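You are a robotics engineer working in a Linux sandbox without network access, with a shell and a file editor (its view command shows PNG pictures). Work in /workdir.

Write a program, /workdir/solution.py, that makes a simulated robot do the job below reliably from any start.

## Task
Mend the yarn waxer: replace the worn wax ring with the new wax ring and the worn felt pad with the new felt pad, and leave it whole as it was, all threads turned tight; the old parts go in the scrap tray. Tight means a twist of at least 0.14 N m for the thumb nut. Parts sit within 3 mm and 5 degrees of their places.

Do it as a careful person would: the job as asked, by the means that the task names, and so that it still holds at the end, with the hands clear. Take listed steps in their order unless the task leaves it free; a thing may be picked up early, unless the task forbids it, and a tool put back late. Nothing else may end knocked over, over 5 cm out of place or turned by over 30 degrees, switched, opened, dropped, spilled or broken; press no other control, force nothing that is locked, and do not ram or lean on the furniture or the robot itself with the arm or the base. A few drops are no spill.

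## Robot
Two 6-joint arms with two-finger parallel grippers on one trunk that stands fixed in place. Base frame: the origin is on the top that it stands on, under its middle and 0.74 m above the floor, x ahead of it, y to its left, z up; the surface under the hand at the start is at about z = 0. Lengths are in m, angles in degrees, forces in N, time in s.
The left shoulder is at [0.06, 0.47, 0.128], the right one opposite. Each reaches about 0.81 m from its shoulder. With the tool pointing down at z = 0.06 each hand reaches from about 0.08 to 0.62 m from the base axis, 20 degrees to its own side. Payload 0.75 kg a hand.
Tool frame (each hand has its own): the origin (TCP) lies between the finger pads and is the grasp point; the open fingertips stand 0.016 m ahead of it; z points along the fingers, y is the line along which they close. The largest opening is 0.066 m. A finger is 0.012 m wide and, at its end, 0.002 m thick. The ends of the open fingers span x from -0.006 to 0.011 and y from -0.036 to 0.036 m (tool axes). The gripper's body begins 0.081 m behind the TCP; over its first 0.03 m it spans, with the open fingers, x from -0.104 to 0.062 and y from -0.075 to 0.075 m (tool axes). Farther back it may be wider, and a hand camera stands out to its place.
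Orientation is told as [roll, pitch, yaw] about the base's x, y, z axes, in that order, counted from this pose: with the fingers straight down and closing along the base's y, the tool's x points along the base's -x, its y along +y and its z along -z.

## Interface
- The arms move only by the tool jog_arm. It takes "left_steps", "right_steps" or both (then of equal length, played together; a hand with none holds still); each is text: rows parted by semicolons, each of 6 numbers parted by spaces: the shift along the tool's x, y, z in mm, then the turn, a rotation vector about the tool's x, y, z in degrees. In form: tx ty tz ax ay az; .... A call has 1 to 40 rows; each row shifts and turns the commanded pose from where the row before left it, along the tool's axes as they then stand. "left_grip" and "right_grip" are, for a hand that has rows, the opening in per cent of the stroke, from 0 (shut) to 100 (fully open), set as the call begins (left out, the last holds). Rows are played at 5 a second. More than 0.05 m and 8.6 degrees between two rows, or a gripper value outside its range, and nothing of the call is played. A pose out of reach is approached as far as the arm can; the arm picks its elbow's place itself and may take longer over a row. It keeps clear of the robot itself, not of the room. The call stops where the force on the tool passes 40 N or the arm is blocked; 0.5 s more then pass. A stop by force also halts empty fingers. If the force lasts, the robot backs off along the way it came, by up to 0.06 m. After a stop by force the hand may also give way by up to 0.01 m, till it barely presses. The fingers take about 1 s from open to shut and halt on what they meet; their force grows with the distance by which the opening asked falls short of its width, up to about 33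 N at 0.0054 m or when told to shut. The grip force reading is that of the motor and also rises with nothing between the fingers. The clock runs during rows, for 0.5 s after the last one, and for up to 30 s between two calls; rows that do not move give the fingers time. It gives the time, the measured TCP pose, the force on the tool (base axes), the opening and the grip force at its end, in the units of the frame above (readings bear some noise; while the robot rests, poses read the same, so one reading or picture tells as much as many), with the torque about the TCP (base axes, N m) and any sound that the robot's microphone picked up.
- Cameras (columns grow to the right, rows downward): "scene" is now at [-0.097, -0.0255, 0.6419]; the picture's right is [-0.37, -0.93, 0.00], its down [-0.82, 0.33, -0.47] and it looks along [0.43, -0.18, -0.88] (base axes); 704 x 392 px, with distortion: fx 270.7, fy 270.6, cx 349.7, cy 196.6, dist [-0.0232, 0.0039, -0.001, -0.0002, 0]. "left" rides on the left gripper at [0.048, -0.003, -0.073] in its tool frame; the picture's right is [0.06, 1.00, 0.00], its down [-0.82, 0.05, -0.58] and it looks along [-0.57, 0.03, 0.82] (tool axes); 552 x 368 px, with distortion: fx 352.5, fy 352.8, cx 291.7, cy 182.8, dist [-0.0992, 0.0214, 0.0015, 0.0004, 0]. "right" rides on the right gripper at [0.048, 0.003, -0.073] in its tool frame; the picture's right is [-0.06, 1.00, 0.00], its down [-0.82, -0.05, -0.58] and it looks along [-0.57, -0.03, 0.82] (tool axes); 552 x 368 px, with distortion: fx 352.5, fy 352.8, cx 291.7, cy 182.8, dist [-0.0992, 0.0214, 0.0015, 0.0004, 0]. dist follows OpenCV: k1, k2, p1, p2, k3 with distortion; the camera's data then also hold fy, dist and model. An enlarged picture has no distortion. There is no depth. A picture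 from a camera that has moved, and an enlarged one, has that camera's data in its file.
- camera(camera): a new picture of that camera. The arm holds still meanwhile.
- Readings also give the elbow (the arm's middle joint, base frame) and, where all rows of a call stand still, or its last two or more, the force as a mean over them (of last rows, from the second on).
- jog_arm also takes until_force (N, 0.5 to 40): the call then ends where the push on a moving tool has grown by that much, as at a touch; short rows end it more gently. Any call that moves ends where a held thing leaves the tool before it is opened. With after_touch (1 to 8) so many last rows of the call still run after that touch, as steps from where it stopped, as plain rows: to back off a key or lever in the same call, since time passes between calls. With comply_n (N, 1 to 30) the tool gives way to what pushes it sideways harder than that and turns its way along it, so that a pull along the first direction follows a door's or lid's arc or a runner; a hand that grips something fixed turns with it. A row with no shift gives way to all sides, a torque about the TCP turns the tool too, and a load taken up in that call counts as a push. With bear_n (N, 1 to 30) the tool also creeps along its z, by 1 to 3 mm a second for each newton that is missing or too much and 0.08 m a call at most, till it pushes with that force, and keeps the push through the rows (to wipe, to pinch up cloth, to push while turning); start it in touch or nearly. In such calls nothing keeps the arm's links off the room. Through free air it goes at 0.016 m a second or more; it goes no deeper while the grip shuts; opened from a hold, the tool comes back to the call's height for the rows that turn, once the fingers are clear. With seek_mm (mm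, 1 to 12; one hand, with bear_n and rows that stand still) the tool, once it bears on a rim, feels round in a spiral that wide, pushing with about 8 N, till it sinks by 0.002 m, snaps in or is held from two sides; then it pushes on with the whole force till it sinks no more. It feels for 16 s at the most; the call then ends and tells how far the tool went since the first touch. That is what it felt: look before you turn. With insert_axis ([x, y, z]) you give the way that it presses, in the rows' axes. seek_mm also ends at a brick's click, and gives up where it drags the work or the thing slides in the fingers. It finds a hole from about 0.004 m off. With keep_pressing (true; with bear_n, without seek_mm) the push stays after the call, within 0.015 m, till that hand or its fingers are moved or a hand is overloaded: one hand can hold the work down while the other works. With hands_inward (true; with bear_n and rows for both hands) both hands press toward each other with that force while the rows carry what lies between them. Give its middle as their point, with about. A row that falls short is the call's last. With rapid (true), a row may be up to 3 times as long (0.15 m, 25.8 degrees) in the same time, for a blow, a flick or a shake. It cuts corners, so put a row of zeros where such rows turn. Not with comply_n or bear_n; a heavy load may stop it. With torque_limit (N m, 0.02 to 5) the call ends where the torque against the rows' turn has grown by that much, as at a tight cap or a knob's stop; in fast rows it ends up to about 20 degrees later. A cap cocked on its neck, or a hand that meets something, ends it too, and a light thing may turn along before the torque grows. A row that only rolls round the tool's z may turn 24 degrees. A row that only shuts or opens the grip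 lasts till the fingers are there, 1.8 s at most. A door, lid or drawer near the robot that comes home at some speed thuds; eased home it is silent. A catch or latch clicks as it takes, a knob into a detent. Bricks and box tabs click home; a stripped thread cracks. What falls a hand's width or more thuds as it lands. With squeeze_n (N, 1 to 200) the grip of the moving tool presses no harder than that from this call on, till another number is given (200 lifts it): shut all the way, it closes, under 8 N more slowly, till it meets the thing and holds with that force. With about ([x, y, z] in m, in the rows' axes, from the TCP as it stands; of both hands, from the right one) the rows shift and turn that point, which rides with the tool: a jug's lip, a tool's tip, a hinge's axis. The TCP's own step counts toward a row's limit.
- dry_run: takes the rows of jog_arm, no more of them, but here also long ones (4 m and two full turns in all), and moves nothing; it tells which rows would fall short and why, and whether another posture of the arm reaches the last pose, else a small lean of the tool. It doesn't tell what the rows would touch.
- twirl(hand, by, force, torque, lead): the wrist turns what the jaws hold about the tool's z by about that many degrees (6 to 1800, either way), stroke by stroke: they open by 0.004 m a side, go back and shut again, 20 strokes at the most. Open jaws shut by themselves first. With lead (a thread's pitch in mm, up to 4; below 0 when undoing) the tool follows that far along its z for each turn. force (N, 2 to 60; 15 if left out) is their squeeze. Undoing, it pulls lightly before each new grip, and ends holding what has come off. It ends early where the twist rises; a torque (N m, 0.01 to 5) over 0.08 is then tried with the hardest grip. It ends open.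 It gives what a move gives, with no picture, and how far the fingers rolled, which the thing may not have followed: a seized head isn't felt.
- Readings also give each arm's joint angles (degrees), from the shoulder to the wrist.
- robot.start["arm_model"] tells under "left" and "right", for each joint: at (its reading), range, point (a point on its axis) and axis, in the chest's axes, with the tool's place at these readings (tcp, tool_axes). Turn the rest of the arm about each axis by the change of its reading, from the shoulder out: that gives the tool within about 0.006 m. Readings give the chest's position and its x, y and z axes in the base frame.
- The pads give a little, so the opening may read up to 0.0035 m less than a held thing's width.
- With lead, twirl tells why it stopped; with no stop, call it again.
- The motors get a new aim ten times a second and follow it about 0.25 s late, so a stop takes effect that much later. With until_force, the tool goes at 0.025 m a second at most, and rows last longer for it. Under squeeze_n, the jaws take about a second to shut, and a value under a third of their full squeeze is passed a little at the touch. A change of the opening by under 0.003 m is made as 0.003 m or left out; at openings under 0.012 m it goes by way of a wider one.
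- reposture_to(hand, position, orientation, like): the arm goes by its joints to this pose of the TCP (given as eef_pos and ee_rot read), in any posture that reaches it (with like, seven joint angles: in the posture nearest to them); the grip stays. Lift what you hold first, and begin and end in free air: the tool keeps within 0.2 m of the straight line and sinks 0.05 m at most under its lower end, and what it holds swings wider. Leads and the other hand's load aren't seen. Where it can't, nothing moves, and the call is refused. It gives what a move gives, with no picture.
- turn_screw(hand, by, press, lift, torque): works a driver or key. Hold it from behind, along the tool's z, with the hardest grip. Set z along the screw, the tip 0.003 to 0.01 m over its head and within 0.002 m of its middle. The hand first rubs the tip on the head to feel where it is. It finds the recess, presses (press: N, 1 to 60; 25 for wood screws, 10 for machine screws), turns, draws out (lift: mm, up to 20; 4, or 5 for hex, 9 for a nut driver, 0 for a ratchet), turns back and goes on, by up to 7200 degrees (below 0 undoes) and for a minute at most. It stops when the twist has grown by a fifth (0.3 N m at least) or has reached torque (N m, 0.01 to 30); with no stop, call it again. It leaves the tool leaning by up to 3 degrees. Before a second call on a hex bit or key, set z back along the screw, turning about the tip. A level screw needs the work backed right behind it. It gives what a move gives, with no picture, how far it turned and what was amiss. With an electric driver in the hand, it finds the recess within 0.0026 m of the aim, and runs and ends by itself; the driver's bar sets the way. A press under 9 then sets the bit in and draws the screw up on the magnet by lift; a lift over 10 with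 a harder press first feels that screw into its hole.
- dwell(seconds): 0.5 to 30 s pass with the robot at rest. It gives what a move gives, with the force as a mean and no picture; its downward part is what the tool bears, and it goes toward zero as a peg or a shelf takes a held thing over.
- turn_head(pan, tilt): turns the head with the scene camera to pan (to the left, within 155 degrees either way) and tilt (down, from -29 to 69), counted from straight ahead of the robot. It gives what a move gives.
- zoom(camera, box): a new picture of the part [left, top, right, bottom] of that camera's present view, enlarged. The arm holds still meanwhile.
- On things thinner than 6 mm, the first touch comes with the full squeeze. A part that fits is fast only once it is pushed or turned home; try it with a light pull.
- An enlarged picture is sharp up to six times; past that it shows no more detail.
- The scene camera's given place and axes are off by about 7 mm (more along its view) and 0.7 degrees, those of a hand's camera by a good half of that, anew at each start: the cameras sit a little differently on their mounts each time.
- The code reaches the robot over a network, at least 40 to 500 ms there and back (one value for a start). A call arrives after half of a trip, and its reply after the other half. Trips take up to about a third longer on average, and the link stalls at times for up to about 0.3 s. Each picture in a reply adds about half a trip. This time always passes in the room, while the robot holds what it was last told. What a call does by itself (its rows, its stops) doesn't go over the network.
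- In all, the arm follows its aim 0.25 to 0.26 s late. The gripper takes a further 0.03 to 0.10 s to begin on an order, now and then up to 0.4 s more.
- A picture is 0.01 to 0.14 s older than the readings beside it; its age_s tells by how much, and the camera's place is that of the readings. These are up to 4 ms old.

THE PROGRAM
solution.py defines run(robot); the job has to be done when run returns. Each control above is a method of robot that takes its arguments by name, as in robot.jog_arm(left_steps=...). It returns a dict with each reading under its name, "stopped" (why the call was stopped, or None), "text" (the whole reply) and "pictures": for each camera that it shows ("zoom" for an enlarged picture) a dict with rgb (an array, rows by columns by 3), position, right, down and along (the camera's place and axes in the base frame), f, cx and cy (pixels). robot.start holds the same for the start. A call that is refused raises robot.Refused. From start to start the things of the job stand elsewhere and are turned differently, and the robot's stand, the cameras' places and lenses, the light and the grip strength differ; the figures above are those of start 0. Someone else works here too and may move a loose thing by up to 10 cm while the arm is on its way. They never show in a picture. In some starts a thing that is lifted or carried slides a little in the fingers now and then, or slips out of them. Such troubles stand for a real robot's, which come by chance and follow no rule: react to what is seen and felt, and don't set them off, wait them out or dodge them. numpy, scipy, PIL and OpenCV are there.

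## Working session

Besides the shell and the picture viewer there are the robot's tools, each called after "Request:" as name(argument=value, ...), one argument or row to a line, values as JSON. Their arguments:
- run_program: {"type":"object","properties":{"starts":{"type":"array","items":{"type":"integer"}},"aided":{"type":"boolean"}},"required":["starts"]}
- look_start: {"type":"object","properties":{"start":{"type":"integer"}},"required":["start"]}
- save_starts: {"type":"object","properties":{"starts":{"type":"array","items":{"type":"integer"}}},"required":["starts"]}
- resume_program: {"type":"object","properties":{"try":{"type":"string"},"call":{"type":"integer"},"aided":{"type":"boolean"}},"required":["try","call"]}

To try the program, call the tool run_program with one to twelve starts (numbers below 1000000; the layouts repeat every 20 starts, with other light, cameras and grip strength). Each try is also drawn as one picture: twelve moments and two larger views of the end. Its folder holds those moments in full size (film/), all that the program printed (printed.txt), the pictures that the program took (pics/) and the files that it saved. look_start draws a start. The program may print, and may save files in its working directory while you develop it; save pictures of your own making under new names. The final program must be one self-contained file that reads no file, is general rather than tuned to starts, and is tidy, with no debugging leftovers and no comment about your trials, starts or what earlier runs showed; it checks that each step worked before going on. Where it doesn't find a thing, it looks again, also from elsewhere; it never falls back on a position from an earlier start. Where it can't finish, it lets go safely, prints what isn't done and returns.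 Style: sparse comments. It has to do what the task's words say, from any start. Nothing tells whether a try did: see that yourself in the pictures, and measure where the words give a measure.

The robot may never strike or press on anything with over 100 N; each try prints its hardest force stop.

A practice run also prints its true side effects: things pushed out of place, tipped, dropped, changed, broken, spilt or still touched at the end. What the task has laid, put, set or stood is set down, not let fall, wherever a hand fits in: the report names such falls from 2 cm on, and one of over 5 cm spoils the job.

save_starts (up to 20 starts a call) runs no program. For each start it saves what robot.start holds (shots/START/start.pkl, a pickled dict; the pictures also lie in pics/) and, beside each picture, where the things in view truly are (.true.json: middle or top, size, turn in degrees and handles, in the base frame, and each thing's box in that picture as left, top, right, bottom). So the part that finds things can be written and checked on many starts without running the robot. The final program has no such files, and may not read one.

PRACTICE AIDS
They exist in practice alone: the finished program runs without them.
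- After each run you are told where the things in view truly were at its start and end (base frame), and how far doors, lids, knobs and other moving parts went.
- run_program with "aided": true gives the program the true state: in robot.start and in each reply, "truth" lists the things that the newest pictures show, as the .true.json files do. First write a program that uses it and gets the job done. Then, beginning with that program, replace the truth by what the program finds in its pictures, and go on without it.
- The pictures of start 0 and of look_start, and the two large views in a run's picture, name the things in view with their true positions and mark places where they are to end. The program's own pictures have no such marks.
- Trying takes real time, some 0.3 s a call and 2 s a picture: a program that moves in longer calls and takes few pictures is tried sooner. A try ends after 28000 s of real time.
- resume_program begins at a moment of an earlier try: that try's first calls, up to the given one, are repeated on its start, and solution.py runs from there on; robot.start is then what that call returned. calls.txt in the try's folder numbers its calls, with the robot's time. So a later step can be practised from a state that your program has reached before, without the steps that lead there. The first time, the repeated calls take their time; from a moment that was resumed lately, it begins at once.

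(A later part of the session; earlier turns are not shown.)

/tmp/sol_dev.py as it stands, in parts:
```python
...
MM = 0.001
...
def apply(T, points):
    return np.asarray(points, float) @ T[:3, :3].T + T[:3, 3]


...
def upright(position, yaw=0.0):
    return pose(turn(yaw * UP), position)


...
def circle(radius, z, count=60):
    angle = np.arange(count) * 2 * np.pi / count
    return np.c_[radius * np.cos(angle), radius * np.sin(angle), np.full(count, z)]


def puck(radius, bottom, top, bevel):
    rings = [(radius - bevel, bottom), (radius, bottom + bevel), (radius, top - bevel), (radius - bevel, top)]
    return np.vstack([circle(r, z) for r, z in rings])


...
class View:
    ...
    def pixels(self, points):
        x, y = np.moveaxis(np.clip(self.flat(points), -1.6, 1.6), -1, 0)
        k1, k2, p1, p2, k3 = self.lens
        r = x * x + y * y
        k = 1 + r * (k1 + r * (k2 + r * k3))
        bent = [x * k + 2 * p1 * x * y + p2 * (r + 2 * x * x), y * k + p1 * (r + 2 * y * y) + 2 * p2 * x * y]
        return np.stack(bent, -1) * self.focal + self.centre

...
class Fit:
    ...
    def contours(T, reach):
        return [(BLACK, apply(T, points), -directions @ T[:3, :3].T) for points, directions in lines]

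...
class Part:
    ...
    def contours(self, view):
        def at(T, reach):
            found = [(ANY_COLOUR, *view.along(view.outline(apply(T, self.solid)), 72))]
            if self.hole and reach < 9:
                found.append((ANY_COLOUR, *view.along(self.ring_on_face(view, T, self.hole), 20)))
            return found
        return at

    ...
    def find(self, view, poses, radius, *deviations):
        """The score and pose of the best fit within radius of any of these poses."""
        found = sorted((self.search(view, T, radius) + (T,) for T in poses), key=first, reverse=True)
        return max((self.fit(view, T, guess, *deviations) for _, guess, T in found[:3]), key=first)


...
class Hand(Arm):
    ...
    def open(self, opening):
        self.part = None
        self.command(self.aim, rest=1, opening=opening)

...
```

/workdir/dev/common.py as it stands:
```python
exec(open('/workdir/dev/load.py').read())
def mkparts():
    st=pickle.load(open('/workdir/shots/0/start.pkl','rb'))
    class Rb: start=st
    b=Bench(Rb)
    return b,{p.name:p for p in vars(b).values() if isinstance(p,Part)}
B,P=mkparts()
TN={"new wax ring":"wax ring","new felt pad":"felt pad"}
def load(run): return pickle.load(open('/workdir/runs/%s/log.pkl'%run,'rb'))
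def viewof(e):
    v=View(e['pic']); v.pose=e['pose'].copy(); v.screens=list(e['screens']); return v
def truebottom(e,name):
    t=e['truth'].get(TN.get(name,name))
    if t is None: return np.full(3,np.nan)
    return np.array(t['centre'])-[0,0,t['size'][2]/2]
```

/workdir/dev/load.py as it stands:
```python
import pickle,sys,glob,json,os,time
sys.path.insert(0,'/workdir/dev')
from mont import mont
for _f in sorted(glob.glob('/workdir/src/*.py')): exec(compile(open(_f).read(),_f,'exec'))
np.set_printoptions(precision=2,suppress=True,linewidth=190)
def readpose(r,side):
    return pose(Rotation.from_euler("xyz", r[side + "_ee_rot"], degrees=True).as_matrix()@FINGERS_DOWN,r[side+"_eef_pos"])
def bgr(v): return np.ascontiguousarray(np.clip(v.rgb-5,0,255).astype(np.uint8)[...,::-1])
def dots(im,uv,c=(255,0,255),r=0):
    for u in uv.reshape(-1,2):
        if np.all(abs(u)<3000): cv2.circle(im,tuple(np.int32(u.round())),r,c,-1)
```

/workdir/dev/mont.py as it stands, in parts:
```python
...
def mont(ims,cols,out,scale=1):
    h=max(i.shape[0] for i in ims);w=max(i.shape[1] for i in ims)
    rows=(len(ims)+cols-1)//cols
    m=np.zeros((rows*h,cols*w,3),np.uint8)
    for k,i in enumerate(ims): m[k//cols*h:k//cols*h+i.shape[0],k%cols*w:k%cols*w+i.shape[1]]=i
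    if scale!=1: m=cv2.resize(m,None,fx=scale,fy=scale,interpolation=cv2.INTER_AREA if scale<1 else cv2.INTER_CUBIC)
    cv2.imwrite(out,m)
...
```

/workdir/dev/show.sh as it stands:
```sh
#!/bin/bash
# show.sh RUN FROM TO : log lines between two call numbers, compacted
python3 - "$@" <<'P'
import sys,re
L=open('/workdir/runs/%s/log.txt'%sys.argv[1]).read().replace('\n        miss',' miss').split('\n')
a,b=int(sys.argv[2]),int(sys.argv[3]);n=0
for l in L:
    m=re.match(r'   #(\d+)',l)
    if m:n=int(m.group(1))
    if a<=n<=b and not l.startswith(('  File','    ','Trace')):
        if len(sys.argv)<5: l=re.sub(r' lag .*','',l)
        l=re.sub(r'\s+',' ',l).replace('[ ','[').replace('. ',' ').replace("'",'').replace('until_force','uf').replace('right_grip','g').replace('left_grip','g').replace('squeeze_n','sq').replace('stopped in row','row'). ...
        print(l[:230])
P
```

```bash
cd /workdir && dev/show.sh 035_start12 404 490 | cut -c1-175
```

```text
 #404 r [0.4 1.5 4.7 0 0.2 0.1] {uf: 12} p [345.2 -110 20 ] F [1.5 1.5 2.6] tz 0.03 w 50.2/0.1 miss [0.7 -0.2 0.7]
 #405 r [0 0 0 0 0 0.] {sq: 16, g: 0.0} p [343.1 -111.2 16.5] F [0.1 -2.8 2.7] tz -0.01 w 33.1/15.9 
 #406 r [-6.5 -4.6 -33.5 0.5 -1.6 0.4] p [343.1 -111 35.3] F [0.2 1.1 -5.3] tz 0.05 w 33.1/15.8 miss [-0.4 0.6 -1.2]
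 #407 camera {camera: right}
 find[407] measure_hold brass weight 15 score 0.68 at [339 -116.1 20.2] moved [0.2 0.1 0.3] tilt 3 -true [-4.4 2.9 0.2]
 find[407] measure_hold brass weight 1 score 0.69 at [338.9 -116 20.1] moved [0.2 0.2 0.3] tilt 3 -true [-4.4 2.9 0.1]
put_on right (after #407)
bring_over_stud right (after #407)
 #408 r [-3 -13.6 -117.5 0.7 0.2 1.7] p [344.1 -113.2 152.7] F [-0.6 0.4 -4.8] tz 0.01 w 33.1/15.5 miss [0.3 -1.8 -1.7]
 #409 r [-48.6 125.2 -2 -0.8 0.9 -6.4] p [252.5 -16.5 157.4] F [-3.8 -8.1 -4.1] tz 0.01 w 33.1/15.1 miss [0.8 0.7 3.2]
 #410 r [3.4 -0.7 20.4 -2.6 1.3 0.4] {uf: 20} p [255.4 -18.1 143.6] F [1.4 1.8 1.7] tz -0.01 w 33.1/15.5 miss [3.1 -0.4 2 ]
 #411 camera {camera: right}
 find[411] measure_hold brass weight 15 score 0.72 at [250.6 -23.6 127.6] moved [-0 0.1 -0 ] tilt 0 -true [-4.4 4.3 0.6]
 find[411] measure_hold brass weight 1 score 0.70 at [250.6 -23.6 127.6] moved [-0 0.1 0 ] tilt 1 -true [-4.5 4.3 0.6]
 waxer[411] True [249 -23.5 -0 ] tilt 0.05 -true [-4 4.5]
 #412 r [0.5 2.4 7.6 -0.2 0.5 -0.2] {uf: 12} p [253.7 -18.3 135.4] F [1.3 2.2 0.8] tz 0.04 w 33.1/15.6 miss [1.4 -0.6 0 ]
 #413 r [0.1 2 4.8 0.2 0.3 -0.2] {uf: 12} p [252 -18.1 128.1] F [0.5 0.6 1.1] tz 0.00 w 33.1/15.3 miss [-0.3 -0.4 -2.2]
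 #414 r [-0.4 -0.7 -8.7 0.2 -1.8 0.1] {uf: 12} p [252.2 -17.5 123 ] F [3.5 10.1 -0.5] tz 0.04 w 33.1/15.5 miss [-0 0.1 -3.5]
slide right (after #414)
 #415 r [0.4 -0 14.3 -0.4 0.4 0 ] {uf: 12} p [252.2 -18.4 116 ] F [2.5 6.2 0.6] tz 0.00 w 33.1/15.5 miss [-0 -0.7 2.3]
 #416 r [-0.3 1.3 17 0 0.8 -0.4] {uf: 12} p [253.5 -17.8 109.8] F [1.2 0.3 3.9] tz 0.00 w 33.1/15.4 miss [1.4 -0.1 5.4]
TROUBLE the brass weight doesnt go on the spindle (after #416)
recover brass weight (after #416)
survey (after #416)
 #417 r [-2.5 -3.2 -58.5 0.1 -1.6 0.7] p [253.3 -17.3 145.7] F [0 0.5 -4.3] tz 0.01 w 33.1/15.2 miss [-0.5 0.5 -7.6]
 #418 r [223.8 -381.6 -32.3 4.2 4.8 66.2] p [304.2 -478.5 208.1] F [-2.1 -0.1 -4.1] tz 0.00 w 33.1/15.3 miss [-1.8 -0.1 -2.2]
 #419 zoom {camera: scene, box: [118, 91, 596, 302]}
 #420 zoom {camera: scene, box: [284, 154, 403, 227]}
 waxer[420] True rough [249.1 -23.7 -0 ] tilt 0.01 -true [-3.9 4.3]
 survey True [300 -267.5] [342.5 257.5]
install brass weight (after #420)
fetch brass weight (after #420)
put_on right (after #420)
bring_over_stud right (after #420)
 #421 r [-195.2 402.4 22.2 -1.5 -6.9 -66.9] p [246.2 -16 159.3] F [-2.6 -8 -4.2] tz -0.04 w 33.1/15.2 miss [-5.5 1.4 5 ]
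 #422 r [2 -7.5 23.1 -2.9 1.8 0.6] {uf: 20} p [254.8 -16.1 144.1] F [0.5 1.9 2.3] tz -0.01 w 33.1/15.2 miss [2.5 1.8 2.6]
 #423 camera {camera: right}
 find[423] measure_hold brass weight 15 score 0.73 at [250.3 -21.8 128.4] moved [-0 -0 -0.] tilt 0 -true [-3.7 4.2 0.4]
 find[423] measure_hold brass weight 1 score 0.72 at [250.3 -21.7 128.3] moved [-0 -0 -0.] tilt 0 -true [-3.7 4.2 0.3]
 waxer[423] True [248.8 -24.2 -0 ] tilt 0.01 -true [-4.2 3.8]
 #424 r [2.9 0.6 4.4 -0.1 -0.1 -0.1] {uf: 12} p [253.8 -18.2 135.1] F [1.6 3.7 1 ] tz -0.02 w 33.1/15.9 miss [1.7 0.2 -0.4]
 #425 r [0.9 2.1 2 -0.1 -0.4 -0.2] {uf: 12} p [252.6 -18.8 129.9] F [2.1 5.9 0.4] tz 0.01 w 33.1/15.7 miss [0.5 -0.3 -0.5]
 #426 r [-0.1 0.8 5 0.2 0.1 0 ] {uf: 12} p [251.1 -18.8 125 ] F [3.1 5.3 0.5] tz -0.01 w 33.1/16.0 miss [-1 -0.3 -1.4]
slide right (after #426)
 #427 r [-0.4 -0.1 16.3 0.1 0.6 -0.2] {uf: 12} p [252.3 -18 115.3] F [0.2 1.3 1.6] tz 0.03 w 33.1/15.1 miss [0.3 0.4 0.5]
 #428 r [0.6 0.8 10.8 -0.1 0.1 -0.2] {uf: 12} p [253.3 -18.7 104.9] F [1.6 1.5 1.9] tz -0.02 w 33.1/16.2 miss [1.4 -0.3 0.4]
lower right (after #428)
slide right (after #428)
 #429 r [0.4 2 10.2 -0.1 0 -0.1] {uf: 10} p [253.2 -18.6 96 ] F [1.3 2.2 2.7] tz 0.01 w 33.1/15.7 miss [1.4 -0.2 1.3]
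 #430 r [0.5 1.9 11.5 -0.1 0.2 -0.2] {uf: 10} p [253.1 -18.4 92.4] F [-1.4 -3.7 1.6] tz 0.00 w 33.1/14.8 STOP touch miss [1.4 -0.1 7.9]
 #431 r [0 0 0 0 0 0.] {g: 69.59} p [253.4 -17.7 92.4] F [0.6 4.1 1.2] tz -0.02 w 46.0/0.0 
 #432 r [-2.4 -2.7 -27.2 0.1 -0.9 0.4] p [253.7 -19.4 106.6] F [-0.7 0.8 -3.7] tz 0.05 w 46.0/0.0 miss [-0.6 -1.3 -5.8]
 #433 r [-0.3 -2.9 -46.8 0.1 0 0.6] p [253.9 -19.2 153.3] F [0.1 0.6 -3.7] tz 0.02 w 46.0/0.1 miss [-0.1 0.2 -0.2]
install brass weight (after #433)
height_seen brass weight (after #433)
look_at_waxer right (after #433)
 #434 r [71.7 3.5 -2.6 2 -0.1 -1.8] {g: 100.0} p [225.5 -83.1 162 ] F [2.3 6.7 1.8] tz -0.01 w 66.1/0.0 miss [-0.4 0.8 3.5]
 #435 camera {camera: right}
 waxer[435] True [249.1 -23.7 0.1] tilt 0.03 -true [-3.9 4.3]
 find[435] find_on_spindle brass weight 10 score 1.00 at [249 -24.1 77.9] moved [-0.1 -0.4 -0.2] tilt 2 -true [-4 3.7 -0.2]
fasten thumb nut (after #435)
start_nut (after #435)
fetch thumb nut (after #435)
pick right thumb nut (after #435)
 #436 r [-50 -124.6 25.8 0.4 2.5 7.6] {g: 100.0} p [359.2 -91.5 154.5] F [-5.5 -6.3 -2.6] tz -0.02 w 66.1/0.1 miss [2.5 -3.8 0.4]
 #437 r [-0.5 16.5 85.8 -0.2 0.2 -2.1] {uf: 20} p [355.9 -82.3 72.3] F [0.9 1.4 2.3] tz -0.01 w 66.1/0.1 miss [0.1 4.8 0.3]
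 #438 camera {camera: right}
 find[438] identify thumb nut 5 score 0.81 at [359.6 -78.2 2.8] moved [-1.5 -0.6 2.8] tilt 0 -true [-4.4 1.8 2.3]
 find[438] identify thumb nut 48 score 0.64 at [359.4 -78.4 0.2] moved [-1.7 -3.9 0.2] tilt 22 -true [-2.7 4.6 -1 ]
close_on right thumb nut (after #438)
 #439 r [-19 -1.4 19.5 0.4 -0.9 0.3] {uf: 20, g: 69.29} p [363.2 -69.8 47.8] F [-4.2 -5.3 -0.4] tz -0.01 w 46.0/0.1 miss [-0.4 0.2 -1 ]
 #440 camera {camera: right}
 find[440] measure thumb nut 1 score 0.61 at [359.9 -77.6 2.2] moved [0.3 0.6 -0.7] tilt 0 -true [-4.1 2.4 1.7]
 #441 r [3.4 0.2 11.5 0 0.7 0.2] {uf: 12} p [364.9 -67.8 42.7] F [1.4 1.5 3.1] tz -0.02 w 46.0/0.0 miss [1.2 1.4 2.5]
 #442 r [2 2.6 18.3 -0.1 0.3 -0.2] {uf: 12} p [364.5 -70.4 23.3] F [0.5 1 1 ] tz 0.00 w 46.0/0.2 miss [0.9 -1.4 -0.9]
 #443 r [-0.7 2.3 4 -0.5 0 -0.1] {uf: 12} p [363.7 -69.9 18.9] F [0.4 0.1 2.2] tz 0.00 w 46.0/0.0 miss [0.1 -0.8 -0.2]
 #444 r [0 0 0 0 0 0.] {sq: 16, g: 0.0} p [362.5 -70 16.5] F [-2.7 -4.1 0.6] tz 0.03 w 28.5/15.2 
 #445 r [-5.1 -4.4 -34.7 0.4 -1.6 0.4] p [362.7 -70.3 34.3] F [-0.8 0.6 -3.8] tz 0.00 w 28.5/14.8 miss [-0.1 -0.1 -2.2]
 #446 camera {camera: right}
 find[446] measure_hold thumb nut 15 score 0.60 at [358.1 -77.9 20.3] moved [-0.4 -0.8 0 ] tilt 0 -true [-3.9 1.2 1.8]
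 find[446] measure_hold thumb nut 1 score 0.57 at [358.1 -77.8 20.2] moved [-0.4 -0.7 -0 ] tilt 0 -true [-3.9 1.2 1.7]
bring_over_stud right (after #446)
 #447 r [0.6 -13.2 -118.8 0.5 0.2 1.8] p [363.6 -71.8 155.1] F [0.5 0.3 -3.6] tz -0.01 w 28.5/14.7 miss [0.7 -1.3 1.1]
 #448 r [-2.3 124.9 -1 -0.5 -0.3 -7 ] p [253.6 -16 150.7] F [3.2 9.6 1.8] tz 0.01 w 28.5/14.9 miss [1.1 -0.2 -3.4]
 #449 r [1.9 2.8 14.1 -0.4 0.1 -0.2] {uf: 20} p [251.6 -16.9 136.9] F [3 8.4 1.4] tz 0.02 w 28.5/14.9 miss [-0.9 -1.3 -3.9]
 #450 camera {camera: right}
 find[450] measure_hold thumb nut 15 score 0.49 at [246.6 -23.8 121.6] moved [-0.6 1 -0.5] tilt 5 -true [-3.9 3.6 1 ]
 find[450] measure_hold thumb nut 1 score 0.48 at [247.2 -24.6 121.9] moved [0 0.2 -0.1] tilt 0 -true [-3.9 3.4 1.4]
 waxer[450] True [249.2 -23.4 0 ] tilt 0.03 -true [-3.8 4.6]
 #451 r [-5.1 -3.1 -2.1 -0.1 -0.7 0.3] {uf: 12} p [254 -16.4 139.8] F [-2.1 -3.3 -2.6] tz -0.04 w 28.5/14.9 miss [1.5 -1 4.9]
 #452 r [3.2 3.8 14.1 -0.1 1.3 -0.4] {uf: 12} p [253.6 -15 136 ] F [0.5 2.2 2.9] tz 0.01 w 28.5/15.2 miss [1.1 0.4 6.2]
 #453 r [0.9 1.3 10.1 0.3 0.7 -0.1] {uf: 12} p [253.2 -15.6 126.5] F [1 2.5 2.3] tz -0.02 w 28.5/14.7 miss [0.7 -0.2 0.8]
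slide right (after #453)
 #454 r [0.1 1.2 7.8 0.2 0.1 -0.2] {uf: 10} p [252.8 -15.6 123.3] F [-2.1 -6.3 8.2] tz 0.00 w 28.5/14.8 miss [0.3 -0.2 4.6]
 #455 r [0.1 1.4 12.5 -0.3 0.1 -0.3] {uf: 10} p [254 -15.6 120 ] F [-2.2 -6.6 -2.2] tz 0.05 w 28.5/15.4 STOP touch miss [1.5 -0.2 9.2]
seek right (after #455)
 #456 r [0 0 0 0 0 0.] {bear_n: 5, seek_mm: 3} p [254.4 -15.2 112.7] F [0 -3.4 -2.4] tz 0.05 w 28.5/15.2 STOP it sank and bears again, or is held from two sides 
TROUBLE the thumb nut doesnt go on the stud (after #456)
recover thumb nut (after #456)
survey (after #456)
 #457 r [-1.1 -4.3 -48.6 0.1 -0.8 0.7] p [254.9 -14.8 149.6] F [-0.1 0.3 -3.1] tz 0.01 w 28.5/14.9 miss [0.3 0.5 -4.2]
 #458 r [226.6 -379.9 -22.5 1.9 5.1 66.2] p [301.8 -478 204 ] F [-1.2 0.7 -3.2] tz -0.03 w 28.5/15.4 miss [-4.3 0.5 -6.4]
 #459 zoom {camera: scene, box: [118, 91, 596, 301]}
 #460 zoom {camera: scene, box: [284, 154, 403, 227]}
 waxer[460] True rough [249 -23.7 0 ] tilt 0.03 -true [-4 4.3]
 survey True [300 -267.5] [342.5 257.5]
fasten thumb nut (after #460)
start_nut (after #460)
fetch thumb nut (after #460)
bring_over_stud right (after #460)
 #461 r [-197.5 402.1 22.2 -1.6 -6.4 -67 ] p [245.2 -12.8 160.3] F [-2 -8.7 -3.1] tz -0.05 w 28.5/15.0 miss [-7 3.1 6 ]
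 #462 r [2.7 -8.7 24.9 -0.3 2.3 0.3] {uf: 20} p [255.5 -14.3 141.8] F [1 0.4 2.1] tz -0.03 w 28.5/15.3 miss [3.1 1.4 0.9]
 #463 camera {camera: right}
 find[463] measure_hold thumb nut 15 score 0.63 at [252.2 -19.6 125.3] moved [1.1 2.5 -1.8] tilt 21 -true [-0.5 11.6 -5.8]
 find[463] measure_hold thumb nut 1 score 0.26 at [251.2 -21.6 128.8] moved [0.1 0.5 1.6] tilt 0 -true [-2.7 6.4 -1.7]
 waxer[463] True [248.9 -23.9 0.2] tilt 0.00 -true [-4.1 4.1]
 #464 r [11.1 4.2 -7.9 -0.8 -22.2 -0.7] {uf: 12} p [246.7 -23.8 136.1] F [2.3 7.5 -0.1] tz 0.01 w 28.5/15.0 miss [0.8 -0.5 -1.2]
 #465 r [1.2 2.3 3.5 -0.1 -0.6 0 ] {uf: 12} p [246.8 -24.4 131.6] F [2.8 6.9 0.2] tz -0.04 w 28.5/14.5 miss [1.2 -1.3 -0.8]
 #466 r [4.2 2.6 12.7 -0.4 1.5 0.1] {uf: 12} p [245.4 -23.6 130.1] F [-0.3 -0.4 1.5] tz -0.01 w 28.5/15.1 miss [-0.1 -0.4 1.7]
slide right (after #466)
 #467 r [3.2 0.6 8.2 -0.2 0.3 -0 ] {uf: 10} p [243.7 -22.3 121.8] F [-0.8 1 2.1] tz -0.04 w 28.5/15.7 miss [-1.7 0.9 0.2]
 #468 r [3.4 -1.4 7.9 0.3 -0.1 -0.4] {uf: 10} p [243.3 -24.6 117.7] F [0 -4.8 -2.2] tz 0.00 w 28.5/15.2 STOP touch miss [-2.1 -1.5 4.4]
screw_down (after #468)
grip_nut (after #468)
 #469 r [0 0 0 0 0 0.] {g: 63.54} p [242.9 -25.1 118.2] F [-1.6 -4.5 -2.3] tz 0.02 w 41.4/0.1 
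 #470 r [0 0 0 0 0 -54.3] p [242.3 -24.6 118.5] F [-2.4 -3.2 -1 ] tz 0.02 w 41.4/0.1 
 #471 r [1.8 -11 4.8 -15.4 12.2 0.7] p [252.5 -18.2 117.7] F [-1.7 -7.7 -1 ] tz -0.01 w 41.4/0.0 miss [1.5 0.6 -2.2]
 #472 r [0.1 2.1 -11.4 0.8 -0.7 0.1] p [252.5 -18.3 117.9] F [2.7 5.2 -0.8] tz -0.03 w 41.4/0.0 miss [1.5 0.5 -2 ]
 #473 r [0.2 2.9 0.1 -0.1 -0.1 -0 ] p [251.5 -18.7 119.8] F [3.1 9.7 0.8] tz -0.03 w 41.4/0.1 miss [0.5 0.1 -0.1]
 #474 r [0 0 0 0 0 0.] {sq: 200, g: 0.0} p [252.5 -18.7 119.9] F [5.5 10.7 -0.1] tz -0.02 w 5.3/33.2 
TROUBLE the fingers missed the thumb nut (after #474)
recover thumb nut (after #474)
 #475 r [0 0 0 0 0 0.] {g: 63.24} p [249.9 -19 119.6] F [3.9 10 0.9] tz -0.01 w 41.0/0.0 
survey (after #475)
 #476 r [0.9 -5.2 -38.7 0.6 -0.3 0.6] p [249.4 -18.9 154.8] F [-0.4 0.6 -3.2] tz 0.04 w 41.0/0.1 miss [-0.7 0.2 0.7]
 #477 r [325.2 -201.1 -17.7 -1.3 8.6 121.1] p [303.9 -478 206.6] F [-2.5 0 -2 ] tz 0.04 w 41.0/0.1 miss [-2.1 0.4 -3.8]
 #478 zoom {camera: scene, box: [118, 91, 596, 301]}
 #479 zoom {camera: scene, box: [284, 154, 403, 227]}
 waxer[479] True rough [249.1 -23.7 0 ] tilt 0.03 -true [-3.9 4.3]
 survey True [300 -267.5] [342.5 257.5]
look_for thumb nut (after #479)
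 find[479] find_on_spindle thumb nut 4 score -0.02 at [248.9 -24 102.9] moved [-0.2 -0.3 6.9] tilt 0 -true [6.9 42 80.4]
spot thumb nut (after #479)
 #480 zoom {camera: scene, box: [339, 169, 387, 214]}
 find[480] identify thumb nut 5 score 0.05 at [245.3 -63.4 6.3] moved [6.5 -1.4 -11 ] tilt 0 -true [3.2 2.7 -16.2]
 find[480] identify thumb nut 48 score 0.19 at [232.6 -70.5 27.1] moved [-6.2 -11.8 18.4] tilt 50 -true [-6.5 2.2 1.2]
 #481 zoom {camera: scene, box: [249, 102, 288, 138]}
 find[481] identify thumb nut 5 score 0.04 at [477.5 163.4 12.9] moved [-18.2 -5.3 12.9] tilt 1 -true [235.4 229.4 -9.6]
 find[481] identify thumb nut 48 score 0.13 at [487.3 167.3 2.9] moved [-8.4 -4.6 2.9] tilt 65 -true [253 237.1 -25.1]
 #482 zoom {camera: scene, box: [323, 153, 368, 196]}
 find[482] identify thumb nut 5 score 0.06 at [280.7 -24.1 29.7] moved [-8.2 2 12.4] tilt 0 -true [38.7 41.9 7.2]
 find[482] identify thumb nut 48 score 0.10 at [294 -35 12.8] moved [5.1 -12 4.1] tilt 25 -true [50.2 34.6 -10.6]
 #483 zoom {camera: scene, box: [320, 96, 358, 131]}
 find[483] identify thumb nut 5 score 0.01 at [493.1 -22.3 10.8] moved [-8.9 3.8 10.8] tilt 0 -true [251.1 43.7 -11.7]
 find[483] identify thumb nut 48 score 0.08 at [507.4 -18.8 19.2] moved [5.3 4 19.2] tilt 87 -true [265.3 37.7 -12.4]
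 #484 r [-118.4 342.2 19.1 -1.1 -7.1 -68.6] {g: 100.0} p [212.5 -110 163 ] F [-1.7 -4.6 -1.5] tz -0.03 w 66.1/0.0 miss [-3.8 1.2 3.9]
 #485 camera {camera: right}
 waxer[485] True [249.2 -23.5 -0.1] tilt 0.03 -true [-3.8 4.5]
 find[485] find_on_spindle thumb nut 4 score 0.01 at [249.7 -23.5 105.7] moved [0.5 -0.1 9.8] tilt 1 -true [7.8 42.6 83.2]
spot thumb nut (after #485)
 find[485] identify thumb nut 5 score 0.33 at [238.7 -61.4 20.4] moved [0.5 -0.3 3.1] tilt 0 -true [-3.3 4.6 -2.1]
 find[485] identify thumb nut 48 score 0.41 at [231.9 -65.8 28.2] moved [-6.3 -8 19.6] tilt 63 -true [-3.3 5.3 0.5]
 find[485] identify thumb nut 5 score 0.15 at [431.3 155.9 4.9] moved [-6 -7.1 -7.1] tilt 0 -true [189.3 221.9 -17.6]
 find[485] identify thumb nut 48 score 0.18 at [431.9 151.7 0.6] moved [-5.5 -14.6 -5.4] tilt 42 -true [191.5 223.9 -24.3]
 find[485] identify thumb nut 5 score 0.16 at [284.4 27.2 30.7] moved [-0.3 -5.5 13.4] tilt 0 -true [42.4 93.2 8.2]
 find[485] identify thumb nut 48 score 0.27 at [284.9 39.9 17.8] moved [0.3 4 9.2] tilt 35 -true [43.1 100.5 -6.4]
 find[485] identify thumb nut 5 score 0.16 at [428.6 152.8 7.1] moved [6 6.7 7.1] tilt 0 -true [186.6 218.8 -15.4]
 find[485] identify thumb nut 48 score 0.17 at [422.2 139.6 8.9] moved [-0.5 -9.8 8.9] tilt 41 -true [181.3 211.7 -16 ]
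fasten thumb nut (after #485)
start_nut (after #485)
fetch thumb nut (after #485)
pick right thumb nut (after #485)
 #486 r [-49.6 8.4 9.1 1.1 4.8 33 ] {g: 100.0} p [234.5 -61.6 156.5] F [-2.6 -7.5 -1.9] tz 0.01 w 66.1/0.1 miss [4.4 -0.4 2.2]
 #487 r [7.8 11.7 67.1 0.1 0.5 -1.5] {uf: 20} p [229 -58.4 93.1] F [0.6 1.3 3.5] tz 0.01 w 66.1/0.0 miss [-0.5 2.5 0.5]
 #488 camera {camera: right}
 find[488] identify thumb nut 5 score 0.20 at [241.5 -58.1 11.8] moved [2.8 2.6 -5.5] tilt 0 -true [-0.5 7.9 -10.7]
 find[488] identify thumb nut 48 score 0.23 at [232 -64.2 26.2] moved [-6.7 -6.8 17.5] tilt 69 -true [-2.3 6.3 -2.5]
TROUBLE the thumb nut isnt where it was (after #488)
recover thumb nut (after #488)
survey (after #488)
 #489 r [-3.3 -7.6 -74.9 -0.7 -1.5 1.1] p [228.5 -60.8 152.2] F [-0.4 0.9 -3.5] tz 0.03 w 66.1/0.1 miss [-0.3 -2.3 -2 ]
 #490 r [75.2 -415.4 -11.6 0.1 3.9 35.2] p [305.8 -477 206.2] F [-3.3 -1 -3.5] tz 0.03 w 66.1/0.0 miss [-0.2 1.3 -4.2]
```

```bash
cd /workdir && cat dev/v1.py | head -40; Z=3 python3 dev/v1.py 3 420 "035_start12:485,488,438,463,450|thumb nut"
```

```text
exec(open('/workdir/dev/common.py').read())
# v1.py cols size run:n,n,n ...   (best find per view and part)
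cols,S=int(sys.argv[1]),int(sys.argv[2]); ims=[]; Z=float(os.environ.get('Z',1.6))
for arg in sys.argv[3:]:
  run,sel=arg.split(':'); best={}
  for e in load(run):
    if e['kind']=='part' and (str(e['n']) in sel.split(',') or sel in e['name'] or sel==e['how']):
        k=(e['n'],e['name'])
        if k not in best or e['score']>best[k]['score']: best[k]=e
  for e in best.values():
    v=viewof(e); p=P[e['name']]; im=(255*(bgr(v)/255.)**0.8).astype(np.uint8)
    uv=v.pixels(apply(e['fit'],p.solid)); c=(uv.min(0)+uv.max(0))/2; s=S/(Z*np.ptp(uv,axis=0).max())
    M=np.array([[s,0,S/2-s*c[0]],[0,s,S/2-s*c[1]]]); im=cv2.warpAffine(im,M,(S,S),flags=cv2.INTER_CUBIC)
    for _,pts,_ in p.contours(v)(e['fit'],2): dots(im,v.pixels(pts[::2])*s+M[:,2],(255,0,255),1)
    cv2.putText(im,'%s %d %.2f'%(run[9:],e['n'],e['score']),(3,14),0,.5,(255,255,0),1); ims.append(im)
mont(ims,cols,'pics/m.png')
```

```bash
cd /workdir && cat dev/common.py; Z=1.8 python3 dev/v1.py 3 400 035_start12:485,488,438,463,450,479
```

```text
exec(open('/workdir/dev/load.py').read())
def mkparts():
    st=pickle.load(open('/workdir/shots/0/start.pkl','rb'))
    class Rb: start=st
    b=Bench(Rb)
    return b,{p.name:p for p in vars(b).values() if isinstance(p,Part)}
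B,P=mkparts()
TN={"new wax ring":"wax ring","new felt pad":"felt pad"}
def load(run): return pickle.load(open('/workdir/runs/%s/log.pkl'%run,'rb'))
def viewof(e):
    v=View(e['pic']); v.pose=e['pose'].copy(); v.screens=list(e['screens']); return v
def truebottom(e,name):
    t=e['truth'].get(TN.get(name,name))
    if t is None: return np.full(3,np.nan)
    return np.array(t['centre'])-[0,0,t['size'][2]/2]
```

View /workdir/pics/m.png

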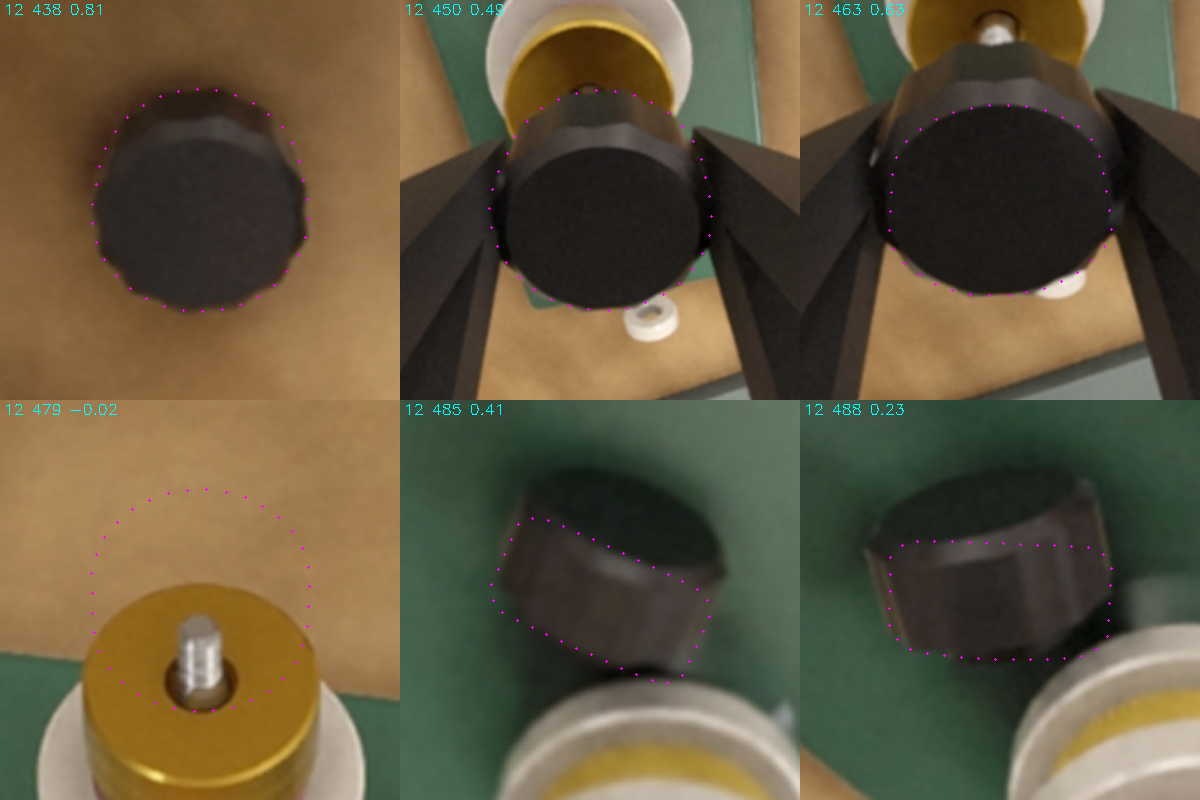

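```bash
cd /workdir && cat > dev/nutv.py <<'P'
exec(open('/workdir/dev/common.py').read())
ims=[];S=400
for run in sys.argv[1:]:
  es=[e for e in load(run) if e['kind']=='waxer' and e['ok'] and 'thumb nut' in e['stack']][:4]
  for e in (es[0],es[1],es[3]):
    v=viewof(e); p=P['thumb nut']; im=(255*(bgr(v)/255.)**0.55).astype(np.uint8)
    T=e['T']@upright([0,0,.096])
    uv=v.pixels(apply(T,p.solid)); c=(uv.min(0)+uv.max(0))/2; s=S/(1.7*np.ptp(uv,axis=0).max())
    M=np.array([[s,0,S/2-s*c[0]],[0,s,S/2-s*c[1]]]); im=cv2.warpAffine(im,M,(S,S),flags=cv2.INTER_CUBIC)
    for _,pts,_ in p.contours(v)(T,2): dots(im,v.pixels(pts[::2])*s+M[:,2],(255,0,255),1)
    dots(im,v.pixels(apply(T,circle(.0129,.019,30)))*s+M[:,2],(0,255,0),1)
    cv2.putText(im,'%s %d'%(run[9:],e['n']),(3,14),0,.5,(255,255,0),1); ims.append(im)
mont(ims,3,'pics/m.png')
P
python3 dev/nutv.py 035_start2 035_start13
```

```text
(no output)
```

View /workdir/pics/m.png

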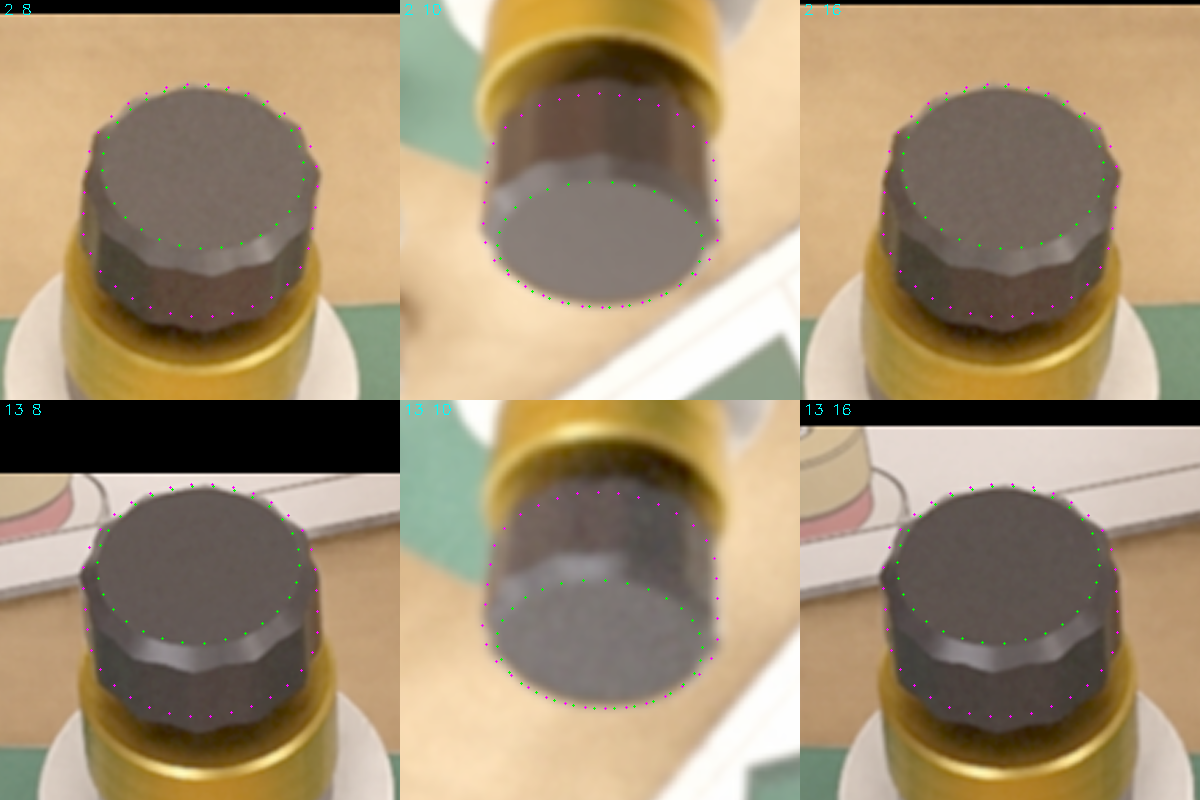

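```bash
cd /workdir && cat > dev/nutfit.py <<'P'
exec(open('/workdir/dev/common.py').read())
es=[]
for run in ['034_start1','035_start0','035_start2','035_start3','035_start13','035_start6']:
    L=load(run); W=None
    for e in L:
        if e['kind']=='waxer' and e['ok']: W=e['T']
        if e['kind']=='part' and e['name']=='thumb nut' and len(e['poses'])<10: e['v']=viewof(e); es.append(e)
p=P['thumb nut']
for r,zb,zt in [(14.9,None,19),(14.9,5,19),(14.9,4.5,19),(14.9,4,19),(15.1,4.5,19),(14.7,4.5,19),(14.9,4.5,18.7),(15.1,4.5,18.7)]:
    p.solid=puck(.0149,.005,.019,.002) if zb is None else np.vstack([circle(a*MM,z*MM) for a,z in ((r,zb),(r,zt-2),(12.9,zt))])
    out={}
    for e in es:
        s,T=p.find(e['v'],e['poses'],e['radius'],*e['dev'])
        out.setdefault(e['how'],[]).append((s,(T[2,3]-truebottom(e,'thumb nut')[2])*1e3))
    print(r,zb,zt,' | '.join('%s n%d s%.2f/%.2f z%.1f±%.1f'%(k[:12],len(a),np.median(np.array(a)[:,0]),np.min(np.array(a)[:,0]),np.median(np.array(a)[:,1]),1.5*np.median(abs(np.array(a)[:,1]-np.median(np.array(a)[:,1])))) for k,a in out.items()))
P
python3 dev/nutfit.py
```

```text
14.9 None 19 measure_hold n24 s0.57/0.47 z1.6±0.5 | identify n6 s0.72/0.60 z2.8±0.7 | measure n6 s0.71/0.61 z2.0±0.7 | find_on_spin n5 s0.69/0.62 z1.2±0.1
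14.9 5 19 measure_hold n24 s0.57/0.48 z0.7±0.5 | identify n6 s0.77/0.64 z1.3±0.6 | measure n6 s0.76/0.64 z1.1±0.7 | find_on_spin n5 s0.76/0.74 z0.7±0.2
14.9 4.5 19 measure_hold n24 s0.58/0.48 z0.6±0.6 | identify n6 s0.78/0.63 z1.2±0.3 | measure n6 s0.79/0.65 z1.0±0.7 | find_on_spin n5 s0.75/0.71 z0.5±0.3
14.9 4 19 measure_hold n24 s0.56/0.47 z0.4±0.8 | identify n6 s0.77/0.64 z0.7±0.6 | measure n6 s0.77/0.64 z0.8±0.7 | find_on_spin n5 s0.74/0.69 z0.4±0.2
15.1 4.5 19 measure_hold n24 s0.57/0.47 z-0.3±0.5 | identify n6 s0.78/0.64 z-0.4±0.1 | measure n6 s0.76/0.65 z-0.3±0.7 | find_on_spin n5 s0.80/0.76 z0.2±0.0
14.7 4.5 19 measure_hold n24 s0.57/0.49 z1.4±0.7 | identify n6 s0.77/0.62 z2.5±0.4 | measure n6 s0.79/0.66 z2.3±0.7 | find_on_spin n5 s0.73/0.68 z0.8±0.2
14.9 4.5 18.7 measure_hold n24 s0.58/0.49 z0.9±0.6 | identify n6 s0.78/0.64 z1.6±0.2 | measure n6 s0.77/0.65 z1.3±0.7 | find_on_spin n5 s0.77/0.73 z1.0±0.1
15.1 4.5 18.7 measure_hold n24 s0.58/0.45 z0.1±0.5 | identify n6 s0.78/0.63 z-0.0±0.3 | measure n6 s0.77/0.65 z0.1±0.7 | find_on_spin n5 s0.80/0.76 z0.5±0.0
```

```bash
cd /workdir && dev/show.sh 035_start13 283 293 | cut -c1-170; echo; dev/show.sh 035_start13 411 421 | cut -c1-170; echo; dev/show.sh 035_start0 386 394 | cut -c1-170; grep -h "tray\[" runs/035_start0/log.txt runs/035_start3/log.txt
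```

```text
 #283 r [-6.8 -1.9 -30.9 0.3 -1.7 0.1] p [190.8 -155.9 37 ] F [0.5 1.1 -4.1] tz 0.02 w 36.2/15.2 miss [-0.2 2.7 0.5]
 #284 camera {camera: right}
 find[284] measure_hold new wax ring 15 score 0.84 at [185.4 -155.5 20.3] moved [0.4 1.2 0.4] tilt 2 -true [-1.8 -0.7 -0.7]
 find[284] measure_hold new wax ring 1 score 0.83 at [185.4 -155.5 20.3] moved [0.3 1.2 0.5] tilt 2 -true [-1.8 -0.7 -0.7]
put_on right (after #284)
bring_over_stud right (after #284)
 #285 r [-0.7 -3.7 -116.8 0.3 0.1 0.5] p [191.2 -156.9 154 ] F [0.2 1.3 -3.7] tz 0.01 w 36.2/15.1 miss [0.8 0 0.6]
 #286 r [-187.8 -98.8 14.6 0.1 2.9 17.9] p [353.5 -16.6 149 ] F [-6.4 -8.8 -3.5] tz 0.03 w 36.2/14.4 miss [4.7 -2.3 -3.3]
 #287 r [1.6 6.6 -0.2 -1.8 -1 -0.2] {uf: 20} p [349 -14.5 134.5] F [7.9 12 1.6] tz 0.02 w 36.2/15.0 miss [-0.3 0.1 -7.1]
 #288 camera {camera: right}
 find[288] measure_hold new wax ring 15 score 0.81 at [342.2 -13 119.5] moved [0.1 0 0.1] tilt 1 -true [-3.8 1.9 0.5]
 find[288] measure_hold new wax ring 1 score 0.82 at [342.2 -13 119.5] moved [0.1 0 0.1] tilt 0 -true [-3.8 1.9 0.5]
 waxer[288] True [344.1 -11.2 0.1] tilt 0.03 -true [-2.9 2.8]
 #289 r [-3.6 -0.5 6.6 0.3 1.1 0 ] {uf: 12} p [350.3 -12.4 141.9] F [-5.1 -9.6 -2.3] tz 0.00 w 36.2/14.9 miss [1.2 0.9 6.2]
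 #290 r [1.9 0.9 15 0.1 1 -0.1] {uf: 12} p [348.2 -13.1 127.3] F [-5.1 -9.7 -3.3] tz 0.02 w 36.2/14.5 miss [-0.9 0.3 -3.5]
 #291 r [0.2 -1.4 -11.2 0 -1.9 -0 ] {uf: 12} p [349.5 -12.1 122 ] F [3.9 6.3 0.9] tz 0.02 w 36.2/15.0 STOP touch miss [0.4 1.3 -4.8]
slide right (after #291)
 #292 r [1.6 -0.6 5 -0.1 -0.8 -0 ] {uf: 12} p [348.7 -14 110.5] F [8.7 11.5 1.2] tz -0.01 w 36.2/14.7 miss [-0.5 -0.5 -2.9]
 #293 r [-1.1 -0.1 16.9 -0.2 1.6 -0 ] {uf: 12} p [349.2 -14.2 110.1] F [-3.2 -6.1 0.8] tz -0.02 w 36.2/14.3 miss [0 -0.7 5.3]
TROUBLE the new wax ring doesnt go on the spindle (after #293)
recover new wax ring (after #293)
survey (after #293)

 #411 r [-1.2 -3.1 -114.7 0.2 -0 0.4] p [204.8 -112.1 151.7] F [0.7 0.9 -4.8] tz -0.02 w 33.3/16.1 miss [1.3 -0.6 -1.2]
 #412 r [-155.5 -77.9 11.7 0.8 3.2 2.2] p [351 -15.9 154.5] F [-4.9 -8.2 -3.9] tz 0.00 w 33.3/15.8 miss [2.3 -2.3 1.9]
 #413 r [0.5 6.8 3.5 1.4 -1.5 -0.5] {uf: 20} p [346.3 -12.8 135.8] F [7.6 12.1 0.8] tz 0.01 w 33.3/16.2 miss [-2 0.8 -7.7]
 #414 camera {camera: right}
 find[414] measure_hold brass weight 15 score 0.80 at [341.5 -12 118.5] moved [-0 -0.2 0.3] tilt 3 -true [-2.4 2.3 0.5]
 find[414] measure_hold brass weight 1 score 0.77 at [341.6 -12 118.5] moved [-0 -0.1 0.2] tilt 2 -true [-2.4 2.3 0.5]
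 waxer[414] True [344.8 -11.7 -0 ] tilt 0.04 -true [-2.2 2.3]
 #415 r [-1.2 -4.5 -1.2 -1.3 -1.9 0.4] {uf: 12} p [348.3 -13.3 137.5] F [7 12.8 1.1] tz -0.03 w 33.3/16.1 miss [-0.1 0.9 0.3]
 #416 r [0.8 -0.5 5.3 0.3 -0.1 -0.4] {uf: 12} p [348.9 -13.3 132.5] F [6.6 11.9 0.4] tz -0.02 w 33.3/16.2 miss [0.5 0.9 0.3]
 #417 r [1.1 0.4 4.4 0.1 0.1 -0.2] {uf: 12} p [347.9 -14.8 127.8] F [7.5 11.6 0 ] tz 0.01 w 33.3/16.5 miss [-0.4 -0.6 -0.4]
slide right (after #417)
 #418 r [-0.5 0.9 22.5 0.1 1.4 -0.1] {uf: 12} p [349.3 -13.5 124 ] F [-0.1 -0.1 1.3] tz -0.03 w 33.3/16.2 miss [0.9 0.7 7 ]
 #419 r [1.4 1.3 17.7 0 0.6 0.1] {uf: 12} p [349.4 -14 106.5] F [0.1 0 1.9] tz -0.01 w 33.3/16.2 miss [1.1 0.3 0.3]
lower right (after #419)
slide right (after #419)
 #420 r [0.8 1.2 7 0 -0.4 -0.1] {uf: 10} p [349.5 -14.7 95.9] F [2 2.1 1.2] tz -0.02 w 33.3/15.9 miss [1.2 -0.3 -0.5]
 #421 r [0.6 1.6 10.6 -0.1 0 -0.3] {uf: 10} p [349.6 -13.9 90.1] F [3.8 4.8 9.2] tz 0.04 w 33.3/15.7 miss [1.4 0.5 3.9]
TROUBLE the brass weight doesnt come to its seat (after #421)
recover brass weight (after #421)

 #386 camera {camera: right}
 waxer[386] True [233.7 -51.5 -0.2] tilt 0.02 -true [2.7 2.5]
 find[386] find_on_spindle new felt pad 13 score 0.94 at [233.4 -51.8 68.8] moved [-0.3 -0.3 0 ] tilt 1 -true [2.4 3.1 -0.7]
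install brass weight (after #386)
fetch brass weight (after #386)
pick right brass weight (after #386)
 #387 r [69.6 80.2 10.1 0 0.4 -22.7] {g: 100.0} p [118 -173.8 153.4] F [1 5.7 0.8] tz -0.05 w 65.8/0.1 miss [0.5 1.3 1.7]
 #388 r [0.1 5 87.1 -0.5 1.6 -0.9] {uf: 20} p [116.3 -178.9 71.6] F [0.9 0.1 2.6] tz 0.01 w 65.8/0.1 miss [-0.2 -3.1 -0.5]
 #389 camera {camera: right}
 find[389] identify brass weight 5 score 0.02 at [132.4 -160.2 -0.2] moved [22.7 -10.1 -0.2] tilt 0 -true [-19.6 6.8 -0.2]
 find[389] identify brass weight 48 score 0.30 at [144.2 -163.5 10.5] moved [34.4 -16.2 5 ] tilt 84 -true [-15.7 4.5 1.7]
TROUBLE the brass weight isnt where it was (after #389)
recover brass weight (after #389)
survey (after #389)
 #390 r [-0.4 -5 -90.8 0.5 -1.6 0.7] p [117.5 -176.8 152.6] F [-1.1 0.5 -2.9] tz -0.01 w 65.8/0.0 miss [0.4 2.9 0.8]
 #391 r [91.1 -305.8 -34.4 -3.5 4.3 91.3] p [296 -474.7 204.2] F [-4.1 0.4 -3.6] tz -0.01 w 65.8/0.2 miss [2.5 4.7 -2.7]
 #392 zoom {camera: scene, box: [133, 101, 577, 296]}
 #393 zoom {camera: scene, box: [298, 152, 414, 246]}
 waxer[393] True rough [233.7 -51.8 -0.1] tilt 0.03 -true [2.7 2.2]
 survey True [350 -302.5] [287.5 205 ]
look_for brass weight (after #393)
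 find[393] find_on_spindle brass weight 10 score 0.15 at [233.2 -51.8 71.8] moved [-0.4 -0 -6.1] tilt 0 -true [72.2 118.1 71.8]
spot brass weight (after #393)
 #394 zoom {camera: scene, box: [382, 199, 430, 242]}
 find[394] identify brass weight 5 score 1.03 at [166.3 -170.1 -7.8] moved [0.7 -1.1 -7.8] tilt 1 -true [5.2 0.1 -7.8]
 find[394] identify brass weight 48 score 0.97 at [165.5 -169.1 -5.6] moved [-0.1 -2.9 -11.1] tilt 4 -true [4.4 0.4 -5.6]
install brass weight (after #394)
fetch brass weight (after #394)
pick right brass weight (after #394)
  tray[178] True [ 345.  -307.5] -true [1.  4.5]
  tray[190] True [ 352.5 -300. ] -true [5.5 7. ]
  tray[236] True [ 347.5 -300. ] -true [0.5 7. ]
  tray[247] True [ 352.5 -300. ] -true [4.5 7. ]
  tray[575] True [ 352.5 -300. ] -true [4.5 7. ]
  tray[577] True [ 355. -300.] -true [7. 7.]
  tray[140] True [ 215.  -342.5] -true [-3.   2.5]
  tray[151] True [ 220. -350.] -true [1. 3.]
  tray[197] True [ 207.5 -362.5] -true [-11.5  -9.5]
  tray[210] True [ 212.5 -347.5] -true [0.5 2.5]
  tray[510] True [ 212.5 -347.5] -true [0.5 2.5]
  tray[512] True [ 212.5 -347.5] -true [0.5 2.5]
```

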